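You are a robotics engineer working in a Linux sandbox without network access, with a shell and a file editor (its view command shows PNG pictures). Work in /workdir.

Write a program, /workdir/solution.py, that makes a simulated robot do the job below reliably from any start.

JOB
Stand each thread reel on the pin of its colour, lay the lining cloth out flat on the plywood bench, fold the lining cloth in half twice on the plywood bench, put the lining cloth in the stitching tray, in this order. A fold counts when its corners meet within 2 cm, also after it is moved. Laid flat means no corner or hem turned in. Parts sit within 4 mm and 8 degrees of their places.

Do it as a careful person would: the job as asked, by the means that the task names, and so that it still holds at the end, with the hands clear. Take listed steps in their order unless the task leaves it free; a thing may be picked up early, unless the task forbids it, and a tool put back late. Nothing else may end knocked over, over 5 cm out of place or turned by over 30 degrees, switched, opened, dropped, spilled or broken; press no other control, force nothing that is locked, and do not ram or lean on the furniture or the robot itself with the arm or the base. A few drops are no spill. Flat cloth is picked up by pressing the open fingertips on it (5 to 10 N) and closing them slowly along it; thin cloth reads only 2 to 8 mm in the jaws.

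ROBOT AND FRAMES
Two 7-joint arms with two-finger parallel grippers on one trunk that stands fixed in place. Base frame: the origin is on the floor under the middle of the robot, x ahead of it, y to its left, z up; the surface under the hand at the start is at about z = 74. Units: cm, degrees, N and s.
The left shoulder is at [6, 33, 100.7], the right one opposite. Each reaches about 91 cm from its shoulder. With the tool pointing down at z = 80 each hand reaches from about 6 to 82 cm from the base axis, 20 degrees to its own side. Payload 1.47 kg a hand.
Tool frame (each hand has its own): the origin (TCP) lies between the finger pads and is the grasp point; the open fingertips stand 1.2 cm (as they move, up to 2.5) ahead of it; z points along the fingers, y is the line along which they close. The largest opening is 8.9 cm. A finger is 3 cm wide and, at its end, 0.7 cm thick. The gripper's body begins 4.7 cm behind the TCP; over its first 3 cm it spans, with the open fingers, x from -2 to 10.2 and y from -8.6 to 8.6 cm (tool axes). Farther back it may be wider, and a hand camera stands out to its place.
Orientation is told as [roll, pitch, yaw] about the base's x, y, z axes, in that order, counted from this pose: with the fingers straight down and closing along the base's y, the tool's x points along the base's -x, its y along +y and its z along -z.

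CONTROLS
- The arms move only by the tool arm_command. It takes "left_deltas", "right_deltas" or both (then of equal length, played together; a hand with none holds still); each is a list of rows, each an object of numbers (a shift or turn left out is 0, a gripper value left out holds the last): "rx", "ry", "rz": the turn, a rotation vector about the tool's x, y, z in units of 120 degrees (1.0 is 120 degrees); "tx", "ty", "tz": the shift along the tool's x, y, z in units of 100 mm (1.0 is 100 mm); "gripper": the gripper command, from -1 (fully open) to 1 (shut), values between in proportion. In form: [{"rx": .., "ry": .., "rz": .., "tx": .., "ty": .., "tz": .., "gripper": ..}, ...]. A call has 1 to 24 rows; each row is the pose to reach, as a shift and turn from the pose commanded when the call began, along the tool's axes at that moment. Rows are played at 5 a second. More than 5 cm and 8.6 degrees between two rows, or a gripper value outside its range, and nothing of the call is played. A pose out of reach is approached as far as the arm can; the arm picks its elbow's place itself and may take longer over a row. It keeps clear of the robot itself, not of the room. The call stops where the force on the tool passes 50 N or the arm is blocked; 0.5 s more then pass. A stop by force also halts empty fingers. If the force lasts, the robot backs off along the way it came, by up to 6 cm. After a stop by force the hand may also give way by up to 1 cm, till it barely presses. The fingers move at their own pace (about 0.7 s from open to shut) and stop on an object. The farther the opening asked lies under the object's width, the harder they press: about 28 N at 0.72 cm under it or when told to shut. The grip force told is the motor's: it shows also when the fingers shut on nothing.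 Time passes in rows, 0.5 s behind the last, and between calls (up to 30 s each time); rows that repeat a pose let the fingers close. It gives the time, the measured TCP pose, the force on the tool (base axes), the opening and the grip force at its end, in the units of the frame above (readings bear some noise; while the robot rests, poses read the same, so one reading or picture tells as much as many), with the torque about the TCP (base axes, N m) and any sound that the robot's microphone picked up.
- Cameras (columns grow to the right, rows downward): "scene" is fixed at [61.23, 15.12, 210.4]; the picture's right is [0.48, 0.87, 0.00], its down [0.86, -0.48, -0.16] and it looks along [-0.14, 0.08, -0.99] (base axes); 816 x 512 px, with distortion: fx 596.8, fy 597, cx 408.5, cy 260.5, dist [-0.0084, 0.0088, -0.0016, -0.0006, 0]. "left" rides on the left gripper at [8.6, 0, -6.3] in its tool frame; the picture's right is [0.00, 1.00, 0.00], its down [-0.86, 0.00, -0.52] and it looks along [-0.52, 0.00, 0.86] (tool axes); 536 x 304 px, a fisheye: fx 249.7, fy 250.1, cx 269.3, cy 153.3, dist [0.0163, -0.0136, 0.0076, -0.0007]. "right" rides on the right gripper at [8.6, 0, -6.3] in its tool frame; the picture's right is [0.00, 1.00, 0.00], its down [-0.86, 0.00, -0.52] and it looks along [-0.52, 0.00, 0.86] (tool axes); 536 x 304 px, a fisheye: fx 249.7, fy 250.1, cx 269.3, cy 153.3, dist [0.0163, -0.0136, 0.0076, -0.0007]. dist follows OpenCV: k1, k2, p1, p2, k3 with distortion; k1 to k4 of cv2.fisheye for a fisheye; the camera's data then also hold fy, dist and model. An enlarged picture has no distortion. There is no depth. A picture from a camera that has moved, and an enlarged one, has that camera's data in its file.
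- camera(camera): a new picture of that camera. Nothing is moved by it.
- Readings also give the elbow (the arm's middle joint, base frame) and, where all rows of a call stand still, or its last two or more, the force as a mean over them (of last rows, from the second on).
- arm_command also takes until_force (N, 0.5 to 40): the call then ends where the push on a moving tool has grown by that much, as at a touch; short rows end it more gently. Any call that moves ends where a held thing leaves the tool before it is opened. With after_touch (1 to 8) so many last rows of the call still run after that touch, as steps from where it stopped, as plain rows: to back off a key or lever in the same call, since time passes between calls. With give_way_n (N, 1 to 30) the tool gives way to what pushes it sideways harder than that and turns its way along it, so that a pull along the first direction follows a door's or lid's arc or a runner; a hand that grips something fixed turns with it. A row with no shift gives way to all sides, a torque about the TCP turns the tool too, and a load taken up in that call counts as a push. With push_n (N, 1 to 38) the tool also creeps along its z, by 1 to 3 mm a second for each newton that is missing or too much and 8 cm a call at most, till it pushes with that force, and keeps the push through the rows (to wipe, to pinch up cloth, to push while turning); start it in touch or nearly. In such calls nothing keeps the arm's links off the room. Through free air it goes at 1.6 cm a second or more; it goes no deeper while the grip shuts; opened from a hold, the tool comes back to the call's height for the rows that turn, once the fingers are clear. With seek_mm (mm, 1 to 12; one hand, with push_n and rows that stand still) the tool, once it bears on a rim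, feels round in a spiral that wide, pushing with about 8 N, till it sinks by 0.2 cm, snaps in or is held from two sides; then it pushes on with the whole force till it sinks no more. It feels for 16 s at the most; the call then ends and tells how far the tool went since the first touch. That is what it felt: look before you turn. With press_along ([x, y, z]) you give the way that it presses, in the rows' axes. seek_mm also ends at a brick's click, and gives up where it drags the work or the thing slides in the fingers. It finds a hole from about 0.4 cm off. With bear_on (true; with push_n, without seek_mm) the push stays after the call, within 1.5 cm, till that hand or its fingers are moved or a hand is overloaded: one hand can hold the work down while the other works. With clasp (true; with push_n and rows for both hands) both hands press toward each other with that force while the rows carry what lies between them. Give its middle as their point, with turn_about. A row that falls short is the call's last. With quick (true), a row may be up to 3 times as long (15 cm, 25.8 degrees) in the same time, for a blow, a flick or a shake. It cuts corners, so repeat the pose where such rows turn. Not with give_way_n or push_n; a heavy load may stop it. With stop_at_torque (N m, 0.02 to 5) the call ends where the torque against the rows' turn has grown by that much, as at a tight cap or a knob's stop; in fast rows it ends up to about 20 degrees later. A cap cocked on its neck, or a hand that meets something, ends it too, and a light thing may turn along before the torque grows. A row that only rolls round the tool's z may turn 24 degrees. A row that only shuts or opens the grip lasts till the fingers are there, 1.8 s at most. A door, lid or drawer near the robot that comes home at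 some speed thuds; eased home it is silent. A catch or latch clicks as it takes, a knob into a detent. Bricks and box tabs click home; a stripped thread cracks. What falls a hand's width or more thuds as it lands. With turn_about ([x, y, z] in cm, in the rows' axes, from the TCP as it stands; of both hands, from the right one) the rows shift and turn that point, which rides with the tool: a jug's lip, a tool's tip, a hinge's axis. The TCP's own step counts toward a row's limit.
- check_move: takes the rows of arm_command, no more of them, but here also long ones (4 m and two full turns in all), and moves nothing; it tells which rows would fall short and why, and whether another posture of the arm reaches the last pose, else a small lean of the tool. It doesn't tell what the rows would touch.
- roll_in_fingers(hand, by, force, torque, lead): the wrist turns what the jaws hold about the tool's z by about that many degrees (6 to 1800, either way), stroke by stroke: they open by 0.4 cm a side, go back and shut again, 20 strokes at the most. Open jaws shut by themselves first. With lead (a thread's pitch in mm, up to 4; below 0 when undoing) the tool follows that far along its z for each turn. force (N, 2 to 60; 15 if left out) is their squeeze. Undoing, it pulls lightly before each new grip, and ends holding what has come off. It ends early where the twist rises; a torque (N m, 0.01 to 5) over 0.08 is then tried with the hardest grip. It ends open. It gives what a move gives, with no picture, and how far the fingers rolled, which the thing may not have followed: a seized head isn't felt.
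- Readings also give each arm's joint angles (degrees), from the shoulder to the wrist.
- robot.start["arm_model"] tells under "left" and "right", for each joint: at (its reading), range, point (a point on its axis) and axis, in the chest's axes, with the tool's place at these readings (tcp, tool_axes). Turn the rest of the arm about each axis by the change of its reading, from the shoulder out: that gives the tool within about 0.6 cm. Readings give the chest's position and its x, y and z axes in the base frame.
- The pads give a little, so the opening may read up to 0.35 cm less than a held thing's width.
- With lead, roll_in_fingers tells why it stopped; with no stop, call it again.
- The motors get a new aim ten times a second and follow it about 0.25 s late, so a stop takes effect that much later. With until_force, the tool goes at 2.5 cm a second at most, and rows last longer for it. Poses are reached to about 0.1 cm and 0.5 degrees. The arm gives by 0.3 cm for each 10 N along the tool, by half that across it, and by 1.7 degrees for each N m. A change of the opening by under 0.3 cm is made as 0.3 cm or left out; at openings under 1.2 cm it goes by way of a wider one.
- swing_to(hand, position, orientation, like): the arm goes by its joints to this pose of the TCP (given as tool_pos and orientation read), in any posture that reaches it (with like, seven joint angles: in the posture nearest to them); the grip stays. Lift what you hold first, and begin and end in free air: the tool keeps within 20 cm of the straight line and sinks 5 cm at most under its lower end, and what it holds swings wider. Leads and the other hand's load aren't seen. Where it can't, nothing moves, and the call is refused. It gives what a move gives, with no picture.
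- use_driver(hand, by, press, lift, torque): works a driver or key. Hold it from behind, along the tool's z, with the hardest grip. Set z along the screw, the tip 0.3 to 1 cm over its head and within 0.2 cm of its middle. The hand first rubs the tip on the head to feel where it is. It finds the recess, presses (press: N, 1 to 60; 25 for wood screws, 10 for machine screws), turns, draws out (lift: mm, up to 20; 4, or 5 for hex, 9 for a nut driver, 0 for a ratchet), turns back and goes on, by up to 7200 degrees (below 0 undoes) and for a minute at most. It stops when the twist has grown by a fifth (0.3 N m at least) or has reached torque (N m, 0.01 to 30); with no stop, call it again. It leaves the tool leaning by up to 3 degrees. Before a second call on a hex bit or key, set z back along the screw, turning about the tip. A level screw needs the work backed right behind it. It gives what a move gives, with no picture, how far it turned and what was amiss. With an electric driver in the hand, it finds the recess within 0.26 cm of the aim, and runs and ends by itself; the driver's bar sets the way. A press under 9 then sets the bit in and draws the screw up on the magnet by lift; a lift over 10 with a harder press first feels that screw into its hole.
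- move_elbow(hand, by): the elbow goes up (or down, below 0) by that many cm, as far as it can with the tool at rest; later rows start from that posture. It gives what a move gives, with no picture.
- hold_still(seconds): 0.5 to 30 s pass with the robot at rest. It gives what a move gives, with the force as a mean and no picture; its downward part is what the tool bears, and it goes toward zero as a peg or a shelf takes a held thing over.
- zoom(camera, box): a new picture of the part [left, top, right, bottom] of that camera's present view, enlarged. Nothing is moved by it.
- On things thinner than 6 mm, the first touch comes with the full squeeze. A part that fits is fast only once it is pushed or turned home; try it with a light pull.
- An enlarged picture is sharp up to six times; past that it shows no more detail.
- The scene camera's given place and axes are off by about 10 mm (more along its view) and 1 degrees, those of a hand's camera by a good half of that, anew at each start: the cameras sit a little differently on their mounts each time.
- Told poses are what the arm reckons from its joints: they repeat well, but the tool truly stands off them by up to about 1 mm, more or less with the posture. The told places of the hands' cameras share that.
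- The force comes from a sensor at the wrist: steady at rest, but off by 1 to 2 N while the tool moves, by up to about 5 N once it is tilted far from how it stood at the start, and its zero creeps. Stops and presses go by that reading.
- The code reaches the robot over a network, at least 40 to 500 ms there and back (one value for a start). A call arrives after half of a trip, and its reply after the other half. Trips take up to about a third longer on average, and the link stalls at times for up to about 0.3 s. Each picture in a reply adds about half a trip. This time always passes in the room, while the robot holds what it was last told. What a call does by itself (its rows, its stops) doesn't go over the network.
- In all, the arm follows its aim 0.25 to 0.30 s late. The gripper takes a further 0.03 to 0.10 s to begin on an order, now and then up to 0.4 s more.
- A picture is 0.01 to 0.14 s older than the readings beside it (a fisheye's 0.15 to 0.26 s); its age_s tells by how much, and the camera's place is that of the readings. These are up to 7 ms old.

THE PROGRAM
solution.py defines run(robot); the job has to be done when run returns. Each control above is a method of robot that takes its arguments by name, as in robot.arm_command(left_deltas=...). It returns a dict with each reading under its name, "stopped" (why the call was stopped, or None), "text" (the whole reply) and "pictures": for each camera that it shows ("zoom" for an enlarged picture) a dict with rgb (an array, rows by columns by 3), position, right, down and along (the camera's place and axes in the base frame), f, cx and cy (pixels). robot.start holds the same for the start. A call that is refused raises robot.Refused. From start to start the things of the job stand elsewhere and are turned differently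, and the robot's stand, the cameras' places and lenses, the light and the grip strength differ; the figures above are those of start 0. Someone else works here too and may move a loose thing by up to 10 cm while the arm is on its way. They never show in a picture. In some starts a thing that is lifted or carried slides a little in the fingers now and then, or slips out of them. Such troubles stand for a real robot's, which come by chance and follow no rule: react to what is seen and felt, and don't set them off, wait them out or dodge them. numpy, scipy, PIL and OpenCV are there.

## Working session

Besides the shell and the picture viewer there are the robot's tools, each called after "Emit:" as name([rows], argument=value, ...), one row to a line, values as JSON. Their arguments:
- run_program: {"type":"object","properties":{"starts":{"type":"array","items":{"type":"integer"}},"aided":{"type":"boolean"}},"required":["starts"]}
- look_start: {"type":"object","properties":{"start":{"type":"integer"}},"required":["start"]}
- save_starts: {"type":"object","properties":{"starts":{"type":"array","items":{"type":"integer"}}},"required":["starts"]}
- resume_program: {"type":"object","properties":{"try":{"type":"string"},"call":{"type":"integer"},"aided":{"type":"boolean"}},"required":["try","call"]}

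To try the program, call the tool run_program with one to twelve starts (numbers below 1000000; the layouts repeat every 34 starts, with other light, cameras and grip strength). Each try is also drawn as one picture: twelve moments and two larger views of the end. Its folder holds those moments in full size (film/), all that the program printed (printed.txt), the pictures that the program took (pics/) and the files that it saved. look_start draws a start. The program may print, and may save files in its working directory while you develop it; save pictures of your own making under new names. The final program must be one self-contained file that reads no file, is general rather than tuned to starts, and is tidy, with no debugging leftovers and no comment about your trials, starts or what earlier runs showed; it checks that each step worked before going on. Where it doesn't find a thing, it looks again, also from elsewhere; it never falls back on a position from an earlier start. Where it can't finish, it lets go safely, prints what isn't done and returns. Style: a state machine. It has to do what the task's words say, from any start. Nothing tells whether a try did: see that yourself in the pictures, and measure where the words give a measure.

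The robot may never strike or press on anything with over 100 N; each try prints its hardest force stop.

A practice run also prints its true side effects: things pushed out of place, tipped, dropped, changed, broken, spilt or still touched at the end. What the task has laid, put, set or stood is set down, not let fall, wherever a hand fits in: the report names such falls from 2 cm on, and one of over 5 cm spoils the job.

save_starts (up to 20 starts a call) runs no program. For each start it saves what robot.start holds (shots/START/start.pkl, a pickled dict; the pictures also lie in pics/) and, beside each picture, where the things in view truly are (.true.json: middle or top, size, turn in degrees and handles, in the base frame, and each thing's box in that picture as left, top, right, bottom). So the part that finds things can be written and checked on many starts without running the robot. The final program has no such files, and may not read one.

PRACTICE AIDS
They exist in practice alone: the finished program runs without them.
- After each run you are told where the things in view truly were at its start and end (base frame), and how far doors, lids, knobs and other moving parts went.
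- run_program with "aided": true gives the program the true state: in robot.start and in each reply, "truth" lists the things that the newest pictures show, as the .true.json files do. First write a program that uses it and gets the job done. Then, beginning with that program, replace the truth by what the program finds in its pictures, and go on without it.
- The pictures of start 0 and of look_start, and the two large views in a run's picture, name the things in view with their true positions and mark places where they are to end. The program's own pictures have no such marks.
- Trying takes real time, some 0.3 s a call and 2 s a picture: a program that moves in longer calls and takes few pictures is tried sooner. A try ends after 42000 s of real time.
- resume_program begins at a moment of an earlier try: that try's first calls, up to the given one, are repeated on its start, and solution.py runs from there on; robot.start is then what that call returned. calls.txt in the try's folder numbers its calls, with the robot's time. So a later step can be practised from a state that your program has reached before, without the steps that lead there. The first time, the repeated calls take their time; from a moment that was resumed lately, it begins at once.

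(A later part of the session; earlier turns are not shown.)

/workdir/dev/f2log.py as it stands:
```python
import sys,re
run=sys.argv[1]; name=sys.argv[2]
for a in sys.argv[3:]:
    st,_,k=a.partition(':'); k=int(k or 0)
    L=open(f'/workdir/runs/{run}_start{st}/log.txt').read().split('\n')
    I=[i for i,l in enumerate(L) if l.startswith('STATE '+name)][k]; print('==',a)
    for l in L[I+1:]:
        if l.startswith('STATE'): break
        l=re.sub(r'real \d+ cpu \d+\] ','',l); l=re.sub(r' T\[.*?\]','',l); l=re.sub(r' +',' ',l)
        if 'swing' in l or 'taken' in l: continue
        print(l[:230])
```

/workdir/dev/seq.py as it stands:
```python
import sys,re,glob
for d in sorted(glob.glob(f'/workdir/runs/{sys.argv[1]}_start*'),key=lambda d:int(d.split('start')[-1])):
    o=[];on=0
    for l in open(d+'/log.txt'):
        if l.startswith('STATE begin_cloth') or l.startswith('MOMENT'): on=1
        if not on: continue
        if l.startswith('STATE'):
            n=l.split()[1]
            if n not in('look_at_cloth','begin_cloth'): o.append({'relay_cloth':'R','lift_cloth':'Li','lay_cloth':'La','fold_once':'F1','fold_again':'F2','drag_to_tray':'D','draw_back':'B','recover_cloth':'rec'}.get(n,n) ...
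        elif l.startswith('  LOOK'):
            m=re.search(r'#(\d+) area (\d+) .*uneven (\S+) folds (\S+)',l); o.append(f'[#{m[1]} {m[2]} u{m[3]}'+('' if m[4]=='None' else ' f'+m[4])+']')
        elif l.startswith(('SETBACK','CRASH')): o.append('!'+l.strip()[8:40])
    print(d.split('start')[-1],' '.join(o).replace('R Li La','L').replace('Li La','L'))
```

```bash
cd /workdir; python dev/seq.py 056; echo; python dev/folds.py 056; echo; grep -H PARAM runs/056_start*/log.txt | cut -d/ -f2,3 | sed 's/log.txt:PARAM//' 
```

```text
1 [#57 386 u9.9] L [#76 1055 u1.6] L [#97 1385 u2.2] B [#109 1485 u0.3] L [#129 1545 u0.7] B [#142 1620 u0.4 f0] F1 [#159 813 u0.4 f1] F2 [#174 799 u0.4 f1] F2 [#190 786 u0.5 f1] F2 [#207 419 u0.9 f2] D [#220 331 u1.6 f2] L [#239 702 u5.2] L [#260 762 u16.2] L [#282 1454 u2.0] B [#293 1598 u0.7 f0] F1 [#308 798 u1.3 f1] F2 [#325 417 u1.4 f2] D [#340 333 u1.7 f2] L [#359 386 u8.9] Li
2 [#82 380 u7.8] L [#100 1416 u5.4] L [#120 1545 u1.5] B L [#138 1587 u2.0] L [#156 1572 u0.6] B L [#174 1597 u1.1] L [#192 1520 u0.8] B Li !stopped in row 10 (right hand):  rec [#207 1520 u1.2] B L !stopped in row 13 (left hand): t rec La !stopped in row 10 (right hand):  rec [#231 495 u3.1] L [#251 837 u4.0] L [#270 1485 u1.8] B [#284 1569 u1.7] L [#305 1432 u0.7] B L [#325 1312 u1.3] B [#337 1444 u1.7] L [#357 1413 u3.8] L [#375 1557 u1.0] B [#387 1606 u0.5 f0] F1 [#404 809 u0.7 f1] F2 [#421 783 u1.4 f1] L [#439 825 u2.1] L
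3 [#42 465 u10.1] L [#60 1545 u0.9] L [#80 1534 u0.6] B L [#98 1616 u1.2] L [#116 1625 u1.3] L [#134 1626 u1.4] L [#152 1621 u1.7] L [#170 1620 u2.2] L [#188 1623 u1.4] L [#206 1602 u1.8] L [#224 753 u4.3] L [#239 476 u8.7] L [#260 312 u7.2] Li !stopped in row 15 (right hand):  rec !the lining cloth is not to be se rec !the lining cloth is not to be se rec !the lining cloth is not to be se rec !the lining cloth is not to be se rec !the lining cloth is not to be se rec !the lining cloth is not to be se rec !the lining cloth is not to be se rec !the lining cloth is not to be se rec !the lining cloth is not to be se rec !the lining cloth is not to be se rec !the lining cloth is not to be se rec !the lining cloth is not to be se rec !the lining cloth is not to be se rec !the lining cloth is not to be se rec !the lining cloth is not to be se rec !the lining cloth is not to be se rec !the lining cloth is not to be se rec !the lining cloth is not to be se rec !the lining cloth is not to be se rec !the lining cloth is not to be se rec !the lining cloth is not to be se rec !the lining cloth is not to be se rec !the lining cloth is not to be se rec !the lining cloth is not to be se rec !the lining cloth is not to be se rec !the lining cloth is not to be se rec !the lining cloth is not to be se rec !the lining cloth is not to be se rec !the lining cloth is not to be se rec !the lining cloth is not to be se rec !the lining cloth is not to be se rec !the lining cloth is not to be se rec !the lining cloth is not to be se rec !the lining cloth is not to be se rec !the lining cloth is not to be se rec !the lining cloth is not to be se rec !the lining cloth is not to be se rec !the lining cloth is not to be se rec !the lining cloth is not to be se rec !the lining cloth is not to be se
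4 [#58 428 u9.1] L [#78 1535 u1.5] L [#98 1603 u0.8 f0] F1 [#117 821 u0.5 f1] F2 [#132 788 u1.2 f1] L [#152 590 u4.3] L [#172 828 u2.8] L [#193 843 u3.9] L [#213 942 u16.1] L [#235 1519 u0.9] B [#249 1596 u0.6 f0] F1 [#265 798 u0.9 f1] F2 [#283 421 u3.2 f1] L [#302 455 u9.5] L [#322 643 u13.3] L [#341 748 u3.4] L [#359 1610 u0.5] B [#373 1608 u0.5 f0] F1 [#389 802 u2.1 f0] L
6 [#57 459 u5.8] L [#75 754 u8.5] L [#96 1558 u1.9] B [#109 1599 u0.7 f0] F1 [#126 808 u0.5 f1] F2 [#143 412 u2.9 f1] L [#164 346 u2.9] Li !no clear way for the right arm rec [#171 346 u2.9] Li !no clear way for the right arm rec [#178 346 u2.9] L [#192 495 u6.2] L [#212 1020 u6.0] L [#233 1363 u2.6] B [#245 1473 u2.1] L [#266 1557 u1.5] B [#279 1594 u1.1] L [#299 1526 u0.5] B [#311 1617 u0.5 f0] F1 [#327 812 u0.5 f1] F2 [#345 404 u1.1 f2] D [#358 388 u1.7 f2] L [#379 864 u2.2] Li
7 [#58 424 u9.0] L [#76 992 u5.4] L [#96 1418 u1.6] L [#117 1492 u1.0] B [#129 1571 u0.9] L [#147 1489 u0.5] B [#159 1610 u0.6 f0] F1 [#175 808 u0.8 f1] F2 [#191 713 u1.5 f1] L [#208 795 u0.9] L [#226 857 u11.3] L [#249 1448 u3.4] L [#268 1505 u0.8] B [#280 1592 u1.2] L [#301 1485 u2.6] B [#313 1589 u1.4] L [#334 1472 u1.3] B [#346 1609 u1.2] L [#365 1554 u1.9] L [#384 1465 u1.6] L [#403 1528 u2.1] B [#414 1599 u0.6 f0] F1 [#430 808 u0.8 f1] F2
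8 [#48 375 u9.3] L [#67 1202 u2.2] L [#85 1382 u1.8] L [#105 1444 u0.6] L [#123 1538 u2.5] B [#136 1620 u0.5 f0] F1 [#152 815 u0.5 f1] F2 [#169 428 u1.0 f2] D [#184 320 u1.2 f2] L [#202 1165 u12.8] B L [#222 1210 u5.1] B L [#245 1428 u2.2] L [#264 1602 u1.0] L [#282 1503 u1.1] B [#295 1613 u0.9] L [#314 1567 u1.2] B [#326 1615 u1.2] L [#344 1594 u0.7 f0] F1 L [#362 1526 u0.9] B [#375 1586 u1.5] L [#395 1553 u0.5] B [#409 1628 u0.5 f0] F1
9 [#36 414 u9.4] L [#54 849 u9.5] L [#72 1534 u1.1] L [#90 1517 u0.8] B [#101 1606 u0.5 f0] F1 [#117 808 u0.7 f1] F2 [#134 401 u0.9 f2] D [#148 347 u1.1 f2] L [#167 845 u18.2] L [#185 1040 u2.6] L [#203 1272 u1.2] B [#216 1340 u2.1] L [#236 1521 u1.1] B [#248 1580 u0.8 f0] F1 [#264 791 u1.2 f1] F2 [#281 416 u3.5 f1] L [#298 369 u9.5] L [#316 561 u5.5] L
10 [#51 428 u8.7] L [#69 1559 u1.5] L [#89 1600 u1.3] L [#108 1556 u0.7] B [#122 1623 u0.4 f0] F1 [#139 816 u0.5 f1] F2 [#157 452 u3.8 f1] L [#176 926 u17.6] L [#195 1266 u2.6] L [#215 1518 u1.2] B [#228 1612 u0.9] L [#247 1557 u1.6] B [#259 1622 u0.9] L [#278 1562 u1.0] B [#291 1625 u0.9 f0] F1 [#308 825 u1.3 f0] L [#327 817 u1.6] L [#347 835 u3.5] L [#365 777 u1.6] L [#380 544 u8.3] Li !stopped in row 4 (left hand): th rec [#398 463 u5.4] Li
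11 [#62 469 u10.6] L [#81 1358 u4.0] L [#102 1486 u0.8] L [#122 1463 u1.1] B [#136 1598 u0.8 f0] F1 [#153 802 u1.0 f1] F2 [#170 408 u3.0 f1] L [#188 432 u270.7] L [#208 546 u11.9] L [#227 1388 u2.2] L [#247 1577 u1.0] Li !stopped in row 1 (left hand): th rec [#262 1572 u1.0] L [#282 1416 u1.9] B [#296 1528 u3.2] L [#316 1447 u1.8] L [#335 1535 u1.6] B [#349 1592 u0.8 f0] F1 [#367 793 u0.9 f1] F2
12 [#52 429 u7.2] L [#71 1092 u13.6] L [#90 1547 u1.1] L [#108 1523 u1.0] B L [#127 1541 u0.5] B [#141 1609 u0.5 f0] F1 [#158 812 u0.4 f1] F2 [#175 416 u1.2 f2] D L [#193 529 u10.2] L [#212 325 u3.5] L [#231 955 u14.4] L [#249 1546 u1.2] B L [#268 1539 u0.5] B [#282 1603 u0.4 f0] F1 [#299 820 u1.7 f0] L [#317 843 u2.7] L [#337 880 u2.4] L [#357 889 u3.9] Li
13 [#54 429 u8.3] L [#73 1545 u3.0] L [#93 1503 u0.8] B [#106 1600 u0.6 f0] F1 [#122 807 u0.5 f1] F2 [#139 395 u2.9 f1] L [#163 360 u2.4] L [#183 326 u1.2] L !stopped in row 4 (right hand): t rec [#206 482 u6.7] L [#227 624 u1.6] L [#247 652 u1.8] L [#265 727 u10.7] L [#284 788 u5.2] L [#303 835 u15.8] L [#322 1493 u1.3] B [#336 1599 u0.5 f0] F1 [#353 809 u0.8 f1] F2

1 F1#159 w0.18 w0.18 d-0/35 813 u0.4 S0.7 | F2#174 r in89 l0 w1.44 l in89 l16 w0.33 799 u0.4 S37.3 | F2#190 r in88 l0 w1.37 l in88 l16 w0.33 786 u0.5 S37.1 | F2#207 r in87 l7 w0.33 l in87 l16 w0.44 d-93/25 419 u0.9 S1.9 | D#220 r in178 l0 w0.33 331 u1.6 S3.8 | F1#308 w0.18 w0.18 d-0/23 798 u1.3 S3.3 | F2#325 r in89 l0 w0.3 l in89 l16 w0.33 d-24/37 417 u1.4 S3.5 | D#340 r in-114 l0 w0.41 333 u1.7 S9.0
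2 F1#404 w0.18 w0.18 d-0/29 809 u0.7 S1.3 | F2#421 r in88 l0 w1.48 l in88 l16 w0.33 783 u1.4 S37.2
4 F1#117 w0.19 w0.19 d8/29 821 u0.5 S0.9 | F2#132 r in98 l7 w1.47 l in98 l7 w1.31 788 u1.2 S36.8 | F1#265 w0.19 w0.19 d8/26 798 u0.9 S0.8 | F2#283 r in97 l7 w0.58 l in97 l16 w0.29 d-93/29 421 u3.2 S5.9 | F1#389 w0.19 w0.19 d-16/20 802 u2.1 S3.4
6 F1#126 w0.2 w0.2 d-0/33 808 u0.5 S0.5 | F2#143 r in89 l7 w0.44 l in89 l7 w0.31 d-91/25 412 u2.9 S5.7 | F1#327 w0.2 w0.2 d-0/31 812 u0.5 S0.6 | F2#345 r in90 l7 w0.31 l in90 l7 w0.68 d-80/29 404 u1.1 S2.5 | D#358 r in-168 l0 w0.48 388 u1.7 S4.4
7 F1#175 w0.21 w0.21 d-0/33 808 u0.8 S0.4 | F2#191 r in90 l0 w1.15 l in90 l16 w0.28 713 u1.5 S39.4 | F1#430 w0.21 w0.21 d-0/33 808 u0.8 S1.0
8 F1#152 w0.24 w0.21 d-0/27 815 u0.5 S0.4 | F2#169 r in89 l0 w0.27 l in89 l16 w0.33 d-91/26 428 u1.0 S4.4 | D#184 r in178 l0 w0.39 320 u1.2 S3.4
9 F1#117 w0.2 w0.2 d-0/27 808 u0.7 S0.5 | F2#134 r in90 l16 w0.29 l in90 l7 w0.33 d-90/29 401 u0.9 S2.4 | D#148 r in-173 l0 w0.53 347 u1.1 S6.8 | F1#264 w0.2 w0.24 d-0/27 791 u1.2 S1.3 | F2#281 r in91 l16 w0.64 l in91 l7 w0.35 d-89/29 416 u3.5 S6.7
10 F1#139 w0.19 w0.19 d-0/35 816 u0.5 S0.2 | F2#157 r in91 l16 w0.31 l in91 l7 w0.28 d-16/23 452 u3.8 S10.3 | F1#308 w0.19 w0.19 d-0/35 825 u1.3 S2.1
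11 F1#153 w0.19 w0.19 d-0/25 802 u1.0 S0.6 | F2#170 r in90 l7 w0.31 l in90 l16 w0.48 d-80/29 408 u3.0 S5.5 | F1#367 w0.19 w0.19 d-0/35 793 u0.9 S2.6
12 F1#158 w0.21 w0.21 d-0/29 812 u0.4 S0.7 | F2#175 r in90 l0 w0.28 l in90 l16 w0.32 d-24/22 416 u1.2 S2.4 | F1#299 w0.21 w0.21 d-0/29 820 u1.7 S2.2
13 F1#122 w0.2 w0.2 d-0/25 807 u0.5 S0.8 | F2#139 r in90 l16 w0.24 l in90 l7 w0.35 d-90/28 395 u2.9 S4.5 | F1#353 w0.2 w0.2 d-0/29 809 u0.8 S1.6

056_start1/ {'op': 8.0, 'inset': 1.0, 'stagger': 0.3, 'draped': False, 'dop': 7.0}
056_start1/ {'op': 8.6, 'inset': 0.5, 'stagger': 0.3, 'draped': True, 'dop': 7.0}
056_start10/ {'op': 8.6, 'inset': 1.0, 'stagger': 0.3, 'draped': True, 'dop': 7.0}
056_start10/ {'op': 8.0, 'inset': 1.0, 'stagger': 0.3, 'draped': True, 'dop': 8.0}
056_start11/ {'op': 8.0, 'inset': 0.5, 'stagger': 0.8, 'draped': False, 'dop': 7.0}
056_start11/ {'op': 8.0, 'inset': 1.0, 'stagger': 0.8, 'draped': True, 'dop': 7.0}
056_start12/ {'op': 8.6, 'inset': 1.0, 'stagger': 0.3, 'draped': True, 'dop': 7.0}
056_start12/ {'op': 8.0, 'inset': 0.5, 'stagger': 0.8, 'draped': True, 'dop': 8.0}
056_start13/ {'op': 8.6, 'inset': 1.0, 'stagger': 0.8, 'draped': False, 'dop': 8.0}
056_start13/ {'op': 8.6, 'inset': 1.0, 'stagger': 0.3, 'draped': True, 'dop': 8.0}
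056_start2/ {'op': 8.0, 'inset': 1.0, 'stagger': 0.8, 'draped': True, 'dop': 8.0}
056_start4/ {'op': 8.0, 'inset': 1.0, 'stagger': 0.3, 'draped': True, 'dop': 7.0}
056_start4/ {'op': 8.0, 'inset': 1.0, 'stagger': 0.3, 'draped': False, 'dop': 8.0}
056_start4/ {'op': 8.0, 'inset': 0.5, 'stagger': 0.8, 'draped': True, 'dop': 8.0}
056_start6/ {'op': 8.6, 'inset': 1.0, 'stagger': 0.8, 'draped': False, 'dop': 7.0}
056_start6/ {'op': 8.6, 'inset': 0.5, 'stagger': 0.3, 'draped': False, 'dop': 7.0}
056_start7/ {'op': 8.6, 'inset': 0.5, 'stagger': 0.8, 'draped': True, 'dop': 8.0}
056_start7/ {'op': 8.0, 'inset': 1.0, 'stagger': 0.8, 'draped': True, 'dop': 7.0}
056_start8/ {'op': 8.0, 'inset': 1.0, 'stagger': 0.8, 'draped': False, 'dop': 8.0}
056_start8/ {'op': 8.6, 'inset': 1.0, 'stagger': 0.3, 'draped': True, 'dop': 8.0}
056_start8/ {'op': 8.0, 'inset': 1.0, 'stagger': 0.3, 'draped': True, 'dop': 8.0}
056_start9/ {'op': 8.0, 'inset': 1.0, 'stagger': 0.8, 'draped': True, 'dop': 8.0}
056_start9/ {'op': 8.0, 'inset': 0.5, 'stagger': 0.3, 'draped': True, 'dop': 7.0}
```

```bash
cd /workdir; cat dev/lk.py; ls runs/056_start6/pics | head -30; for a in 1:207 4:283 6:143 6:345 8:169 9:134 9:281 10:157 11:170 12:175 13:139; do s=${a%:*}; n=${a#*:}; echo $s $(grep "LOOK #$n " runs/056_start$s/log.txt | sed 's/.*stuck//'); done
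```

```text
"""lk.py NNN start#n ... : pictures of looks"""
from lib import *
from PIL import Image
args=[a for a in sys.argv[2:] if '=' not in a]; kw=dict(a.split('=') for a in sys.argv[2:] if '=' in a)
S=int(kw.get('size',330)); C=int(kw.get('cols',6)); ims=[]; VV={}
for a in args:
    st,n=a.split('#'); V=VV.get(st) or VV.setdefault(st,run_views(f'{sys.argv[1]}_start{st}'))
    n=max(k for k in V.ns if k<=int(n) and V.J[k]['control']=='zoom' and V.J[k]['args']['camera']=='scene'); v=V[n]
    g=Grid((15,-70),(105,70),.5); P=g.points(74.2); P=P[largest_patch(cloth_share(v.tones_at(P))>.5)][:,:2]
    c=(P.min(0)+P.max(0))/2; h=(P.max(0)-P.min(0)).max()/2+2
    g=Grid(c-h,c+h,2*h/S); px=np.nan_to_num(v.pixels(g.points(74.2)),nan=-5).astype(np.float32)
    im=cv2.remap(v.rgb,px,None,cv2.INTER_LINEAR)[:S,:S].copy()
    for t in V.J[n].get('truth',[]):
        if t['name']=='lining cloth':
            for p in t['own_corners']: cv2.circle(im,tuple(((np.array(p[:2])-g.low)/g.cell).astype(int)[::-1].tolist()),3,(0,255,255),1)
    im=np.ascontiguousarray(im[::-1,::-1]); cv2.putText(im,a,(S//2-30,S//2),0,.5,(255,255,255),1); ims.append(im)
while len(ims)%C: ims.append(ims[0]*0)
Image.fromarray(np.vstack([np.hstack(ims[i:i+C]) for i in range(0,len(ims),C)])).save('/workdir/tmp/a.png')
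000_left.json
000_left.png
000_right.json
000_right.png
000_scene.json
000_scene.png
002_right.json
002_right.png
005_right.json
005_right.png
007_right.json
007_right.png
010_right.json
010_right.png
014_left.json
014_left.png
016_left.json
016_left.png
019_left.json
019_left.png
021_left.json
021_left.png
024_scene.json
024_scene.png
028_left.json
028_left.png
038_left.json
038_left.png
043_left.json
043_left.png
1 0 (0.27, [[24.7, 12.6, 74.1], [25.3, 11.8, 74.1], [25.8, 13.6, 74.3], [24.8, 12.7, 74.1]])
4 0 (0.27, [[35.0, 30.4, 74.6], [31.0, 27.3, 74.3], [31.1, 26.0, 74.1], [31.4, 27.2, 74.2]])
6 0 (0.27, [[27.5, 9.6, 74.1], [27.7, 10.2, 74.1], [30.7, 14.3, 74.1], [27.8, 10.1, 74.1]])
6 0 (0.26, [[26.0, 10.8, 74.5], [25.9, 10.6, 74.5], [25.1, 8.5, 74.1], [25.6, 9.7, 74.3]])
8 0 (0.27, [[29.0, 13.3, 74.4], [30.8, 10.7, 74.0], [30.2, 14.8, 74.1], [30.3, 15.1, 74.1]])
9 0 (0.25, [[41.4, 13.5, 74.8], [41.3, 13.0, 74.6], [41.4, 13.3, 74.6], [40.9, 11.2, 74.2]])
9 0 (0.27, [[46.7, 18.4, 74.1], [42.8, 14.6, 75.6], [42.2, 13.5, 75.0], [43.2, 15.0, 74.9]])
10 1 (0.29, [[25.5, 15.3, 74.3], [31.4, 22.1, 74.3], [32.4, 22.9, 74.3], [30.9, 18.7, 74.1]])
11 0 (0.26, [[30.0, 19.9, 74.1], [26.6, 15.6, 74.1], [26.1, 16.3, 74.4], [26.5, 16.7, 74.5]])
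12 1 (0.27, [[27.6, -21.4, 74.2], [27.9, -21.1, 74.1], [29.1, -23.2, 74.1], [29.1, -23.1, 74.1]])
13 0 (0.26, [[42.5, 19.1, 74.7], [42.6, 19.5, 74.1], [46.0, 21.8, 74.1], [44.1, 20.1, 74.2]])
```

```bash
cd /workdir/dev; python lk.py 056 1#207 4#283 6#143 6#345 8#169 9#134 9#281 10#157 11#170 12#175 13#139 1#325 size=330 cols=4
```

```text
(no output)
```

View /workdir/tmp/a.png

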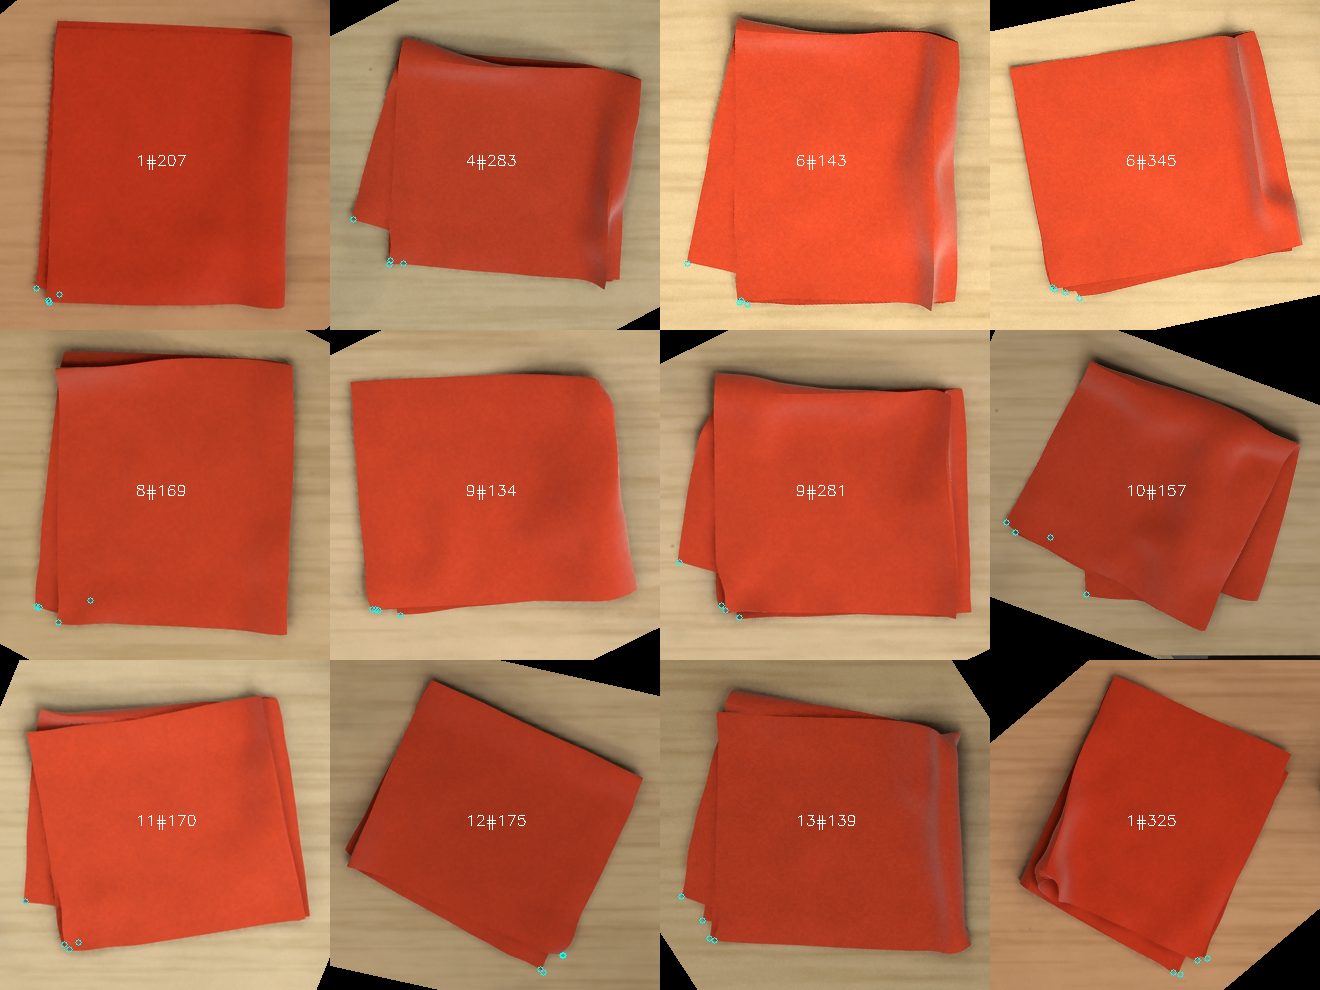

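```bash
cd /workdir; python dev/f2log.py 056 fold_again 6:0 4:1 11:0 | grep -v "^ *#.*open" | cut -c1-200; ls runs/056_start6/pics | sed -n 30,200p | grep png | tr '\n' ' '
```

```text
== 6:0
 #130 [304.7s arm_c L [49.97 7.14 82.48] h-0 l[-7. -0.] w8.57 F[0.3 0. 0.1] R [31.11 7.43 82.5 ] h179 l[7. 0.] w8.64 F[ 0.1 -0.1 0.4]
 C 30.8,-11.6,74.9 30.3,25.8,74.2 30.3,26.2,74.1 30.9,-11.1,74.7 0.51 74.9
 #131 [307.6s arm_c {'until_force': 15.0} L [49.95 7.27 77.32] h-0 l[-7. -0.] w8.57 F[0.1 0. 0.3] R [31.09 7.42 77.25] h179 l[ 7. -0.] w8.64 F[0.1 0.1 0. ]
 C 30.8,-11.6,74.9 30.3,25.8,74.2 30.3,26.2,74.1 30.9,-11.1,74.7 0.51 74.9
 #132 [309.5s arm_c L [49.95 7.25 75.61] h-0 l[-7. -0.] w8.6 F[-0.8 -0.3 4.1] R [31.06 7.64 75.62] h180 l[ 7. -0.] w8.64 F[-0.5 -0.2 4.4]
 C 30.5,-11.2,75.0 30.2,25.6,74.2 30.1,26.0,74.1 30.6,-10.6,74.8 0.51 75.0
 #133 [310.6s arm_c L [50.03 7.24 75.55] h-0 l[-7. -0.] w8.7 F[-2.5 0.6 8.9] R [31.06 7.7 75.56] h180 l[ 7. -0.] w8.77 F[-0.7 -1.5 10.2]
 C 30.5,-11.2,75.0 30.2,25.6,74.2 30.1,26.0,74.1 30.6,-10.6,74.8 0.51 75.0
 #134 [316.1s arm_c L [50.12 7.31 77.39] h-1 l[-7. 0.] w0.31 F[0.4 0.1 0.1] R [30.89 7.48 77.39] h180 l[7. 0.] w0.44 F[ 0.1 0.2 -0.2]
 C 30.7,-7.7,74.9 30.6,22.4,74.1 31.2,23.9,74.1 30.7,-7.4,74.7 0.42 78.1
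 PINCH right spot [31.23 7.48] in 89 ridge True open 8.6 F 14.0 h179 lean [ 7. -0.] -> w 0.44
 PINCH left spot [49.8 7.31] in 89 ridge True open 8.6 F 12.0 h-1 lean [-7. 0.] -> w 0.31
 TRAIL hands 2 dir -91 run 25 right [28.66 -4.56 74.8 ] h179 l[ 7. 10.] left [47.22 -4.73 74.92] h-1 l[-7. 20.]
 #135 [320.3s arm_c L [47.72 20.72 93.02] h-0 l[-7. 0.] w0.31 F[ 0.4 0.1 -0.1] R [28.67 20.95 93.01] h179 l[ 7. -0.] w0.44 F[ 0. -0.3 -0.1]
 C 28.5,18.8,75.7 27.9,23.1,76.2 31.0,17.7,74.1 28.8,19.1,75.6 0.06 93.7
 #136 [324.6s arm_c L [47.52 2.41 80.04] h-1 l[-7. 20.] w0.31 F[ 0.2 -0.2 -0.2] R [28.44 3.12 80.13] h179 l[ 7. 10.] w0.44 F[ 0. 0.1 -0.3]
 C 27.6,16.2,74.1 27.9,16.9,74.4 30.6,17.9,74.1 28.0,17.0,74.1 0.23 80.8
 #137 [328.8s arm_c {'until_force': 15.0} L [47.47 -5.56 77.2 ] h-1 l[-7. 20.] w0.37 F[0.2 0.3 0.2] R [28.33 -4.87 77.29] h179 l[ 7. 10.] w0.51 F[-0.2 1.4 4. ]
 C 27.5,9.6,74.1 27.7,10.3,74.1 30.8,14.3,74.1 27.8,10.1,74.1 0.25 77.9
 #138 [331.1s arm_c L [47.58 -6.56 77.8 ] h-1 l[-7. 20.] w3.47 F[ 0. 0.1 -0.1] R [28.34 -6.12 77.34] h180 l[ 7. 10.] w3.54 F[-0.4 0.2 -0.2]
 C 27.5,9.6,74.1 27.7,10.2,74.1 30.7,14.3,74.1 27.8,10.1,74.1 0.27 77.2
 #139 [334.1s arm_c L [47.41 -6.52 90.89] h-1 l[-7. 20.] w3.47 F[ 0. -0.1 -0.1] R [28.37 -5.97 90.96] h179 l[ 7. 10.] w3.54 F[0.1 0.4 0.1]
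 C 27.5,9.6,74.1 27.7,10.2,74.1 30.7,14.3,74.1 27.8,10.1,74.1 0.27 77.2
== 4:1
 #269 [608.8s arm_c L [45.38 19.51 82.91] h7 l[-16. -2.] w8.0 F[-0.4 -0.5 0.4] R [29.38 17.49 82.73] h187 l[7. 1.] w8.0 F[0. 0. 0.1]
 C 26.7,39.2,74.5 26.2,38.6,74.3 32.3,-3.9,74.2 31.9,-4.0,74.1 0.5 76.1
 #270 [611.5s arm_c {'until_force': 15.0} L [45.23 19.46 77.66] h7 l[-16. -2.] w8.0 F[-0.4 -0.4 0.3] R [29.51 17.51 77.53] h187 l[7. 1.] w8.0 F[0.1 0. 0.3]
 C 26.7,39.2,74.5 26.2,38.6,74.3 32.3,-3.9,74.2 31.9,-4.0,74.1 0.5 76.1
 #271 [612.8s arm_c L [45.43 19.47 75.98] h7 l[-16. -2.] w8.03 F[-1.3 -0.6 4.3] R [29.55 17.62 75.89] h187 l[7. 1.] w8.03 F[-0.3 -0.8 4.7]
 C 26.7,39.2,74.5 26.2,38.6,74.3 32.3,-3.9,74.2 31.9,-4.0,74.1 0.5 76.1
 #272 [613.6s arm_c L [45.47 19.43 75.89] h7 l[-16. -2.] w8.13 F[-2.7 -0.3 10.6] R [29.56 17.68 75.82] h187 l[7. 1.] w8.16 F[-0.4 -2.3 9.8]
 C 26.7,39.2,74.5 26.2,38.6,74.3 32.2,-3.9,74.2 31.8,-4.0,74.1 0.5 76.1
 #273 [618.6s arm_c L [45.59 19.51 77.6 ] h7 l[-16. -2.] w0.29 F[-0.4 -0.3 0.1] R [29.38 17.54 77.46] h187 l[7. 1.] w0.58 F[-0.2 -0.2 0.4]
 C 27.7,36.9,74.5 26.8,35.6,74.1 31.3,-0.2,74.2 30.9,-0.6,74.1 0.43 78.2
 PINCH right spot [29.67 17.55] in 97 ridge True open 8.0 F 14.0 h187 lean [7. 1.] -> w 0.58
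 PINCH left spot [44.91 19.43] in 97 ridge True open 8.0 F 12.0 h7 lean [-16. -2.] -> w 0.29
 TRAIL hands 2 dir -93 run 29 right [30.92 8.96 74.92] h177 l[ 8. 20.] left [46.26 8.17 75.14] h-3 l[-15. 21.]
 #274 [623.4s arm_c L [48.48 36.89 96.41] h-3 l[-16. 1.] w0.29 F[-0.4 -0.4 0.2] R [31.81 36.93 96.43] h177 l[13. 16.] w0.51 F[-0.1 0.4 0. ]
 C 35.1,35.4,74.1 30.9,37.8,76.7 31.3,36.4,76.8 31.0,37.8,76.1 0.06 97.1
 #275 [627.4s arm_c L [47.27 15.27 80.16] h-3 l[-15. 21.] w0.29 F[-0.1 -0.4 0.2] R [31.06 16.14 80.15] h177 l[ 8. 19.] w0.51 F[-0.4 0. -0.3]
 C 35.1,36.3,74.2 31.1,34.2,74.2 31.1,32.8,74.1 31.5,34.0,74.3 0.24 80.8
 #276 [631.4s arm_c {'until_force': 15.0} L [46.83 7.33 77.41] h-3 l[-15. 21.] w0.32 F[-0.3 0.1 1.6] R [30.63 8.23 77.17] h177 l[ 8. 20.] w0.58 F[-0.3 0.2 -0.2]
 C 35.0,30.4,74.6 31.0,27.3,74.3 31.0,26.0,74.1 31.4,27.2,74.2 0.25 78.1
 #277 [633.5s arm_c L [46.84 6.33 77.86] h-3 l[-15. 21.] w3.46 F[-0.4 -0.4 0.3] R [30.53 7.14 77.74] h177 l[ 8. 20.] w3.52 F[-0.4 0.3 -0.1]
 C 35.0,30.4,74.6 31.0,27.3,74.3 31.1,26.0,74.1 31.4,27.2,74.2 0.27 76.7
 #278 [635.6s arm_c L [46.73 6.32 91.09] h-3 l[-15. 21.] w3.46 F[-0.3 -0.6 0.2] R [30.54 7.14 91.03] h177 l[ 8. 20.] w3.52 F[-0.7 0.1 -0.1]
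 C 35.0,30.4,74.6 31.0,27.3,74.3 31.1,26.0,74.1 31.4,27.2,74.2 0.27 76.7
== 11:0
 #157 [376.7s arm_c L [41.94 15.31 82.89] h0 l[-16. 0.] w8.04 F[ 0. -0.3 0.2] R [25.37 15.53 82.75] h0 l[ 7. -0.] w7.97 F[-0.1 0. 0. ]
 C 25.7,-6.7,74.1 26.0,-6.2,74.2 26.2,37.0,74.5 25.8,36.5,74.6 0.51 75.9
 #158 [379.7s arm_c {'until_force': 15.0} L [41.98 15.37 77.74] h0 l[-16. -0.] w8.04 F[ 0.2 -0.6 0.2] R [25.44 15.34 77.54] h0 l[ 7. -0.] w7.97 F[-0.2 0.4 0. ]
 C 25.7,-6.7,74.1 26.0,-6.2,74.2 26.2,37.0,74.5 25.8,36.5,74.6 0.51 75.9
 #159 [381.3s arm_c L [41.98 15.38 75.96] h0 l[-16. 0.] w8.11 F[-2. 0.1 6.5] R [25.46 15.37 75.78] h0 l[ 7. -0.] w7.99 F[-0.2 -0.7 2.9]
 C 25.7,-6.7,74.1 26.0,-6.2,74.2 26.2,37.0,74.5 25.8,36.5,74.6 0.51 75.9
 #160 [382.9s arm_c L [42.08 15.32 75.95] h-0 l[-15. 0.] w8.11 F[-0.8 0. 8.8] R [25.52 15.5 75.7 ] h0 l[ 7. -0.] w8.16 F[-1. -2.5 9.9]
 C 25.7,-6.6,74.1 26.0,-6.1,74.2 26.5,37.0,74.5 26.1,36.4,74.6 0.51 75.8
 #161 [388.3s arm_c L [42.19 15.38 77.55] h0 l[-16. 0.] w0.48 F[-0.1 -0.5 0. ] R [25.37 15.4 77.43] h0 l[7. 0.] w0.31 F[-0.1 0.1 0.6]
 C 26.1,-3.4,74.1 26.0,-2.6,74.3 25.8,33.2,74.4 26.0,33.5,74.4 0.43 76.8
 PINCH right spot [25.65 15.36] in 90 ridge True open 8.0 F 14.0 h0 lean [7. 0.] -> w 0.31
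 PINCH left spot [41.51 15.39] in 90 ridge True open 8.0 F 12.0 h0 lean [-16. -0.] -> w 0.48
 TRAIL hands 2 dir -80 run 29 right [29.09 -1.75 74.8 ] h10 l[ 5. 11.] left [44.71 1.04 75.03] h10 l[-18. 7.]
 #162 [393.0s arm_c L [40.25 29.66 96.45] h10 l[-16. -3.] w0.48 F[ 0. -0.5 0. ] R [23.78 26.54 96.31] h10 l[7. 1.] w0.31 F[ 0. 0. -0.2]
 C 29.4,24.2,74.1 25.2,24.6,75.7 25.5,26.3,75.9 25.0,26.7,75.2 0.06 95.6
 #163 [397.4s arm_c L [44.19 8.66 80.17] h11 l[-17. 7.] w0.48 F[-0.9 -0.7 0. ] R [27.48 5.66 80.02] h10 l[ 5. 11.] w0.31 F[ 0.6 0.3 -0.2]
 C 28.1,25.5,74.1 24.9,21.4,74.1 24.7,22.8,74.5 25.0,23.2,74.6 0.23 79.3
 #164 [401.7s arm_c {'until_force': 15.0} L [45.46 0.75 77.47] h10 l[-17. 7.] w0.53 F[-0.2 0.6 3. ] R [28.93 -1.91 77.58] h10 l[ 5. 12.] w0.43 F[-0.5 1.6 7.3]
 C 30.0,19.9,74.1 26.6,15.6,74.1 26.4,16.6,74.4 26.7,17.0,74.5 0.24 77.0
 #165 [404.1s arm_c L [45.57 -0.18 77.52] h10 l[-18. 7.] w3.53 F[-0.1 -0.4 0.1] R [28.91 -3.43 77.09] h10 l[ 5. 11.] w3.48 F[-0.2 -0.1 -0.2]
 C 30.0,19.9,74.1 26.6,15.6,74.1 26.1,16.3,74.4 26.5,16.7,74.5 0.26 76.3
 #166 [407.2s arm_c L [45.61 -0.27 90.88] h10 l[-18. 7.] w3.53 F[ 0. -0.3 0.1] R [29.17 -3.17 91.02] h10 l[ 5. 11.] w3.48 F[ 0. -0.1 -0.1]
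 C 30.0,19.9,74.1 26.6,15.6,74.1 26.1,16.3,74.4 26.5,16.7,74.5 0.26 76.3
043_left.png 054_left.png 059_left.png 068_left.png 072_scene.png 073_zoom.png 096_scene.png 097_zoom.png 122_scene.png 123_zoom.png 137_scene.png 138_zoom.png 157_scene.png 158_zoom.png 176_scene.png 177_zoom.png 199_scene.png 200_zoom.png 206_scene.png 207_zoom.png 213_scene.png 214_zoom.png 228_scene.png 229_zoom.png 249_scene.png 250_zoom.png 271_scene.png 272_zoom.png 283_scene.png 284_zoom.png 305_scene.png 306_zoom.png 318_scene.png 319_zoom.png 339_scene.png 340_zoom.png 351_scene.png 352_zoom.png 368_scene.png 369_zoom.png 387_scene.png 388_zoom.png 400_scene.png 401_zoom.png 422_scene.png 423_zoom.png 
```

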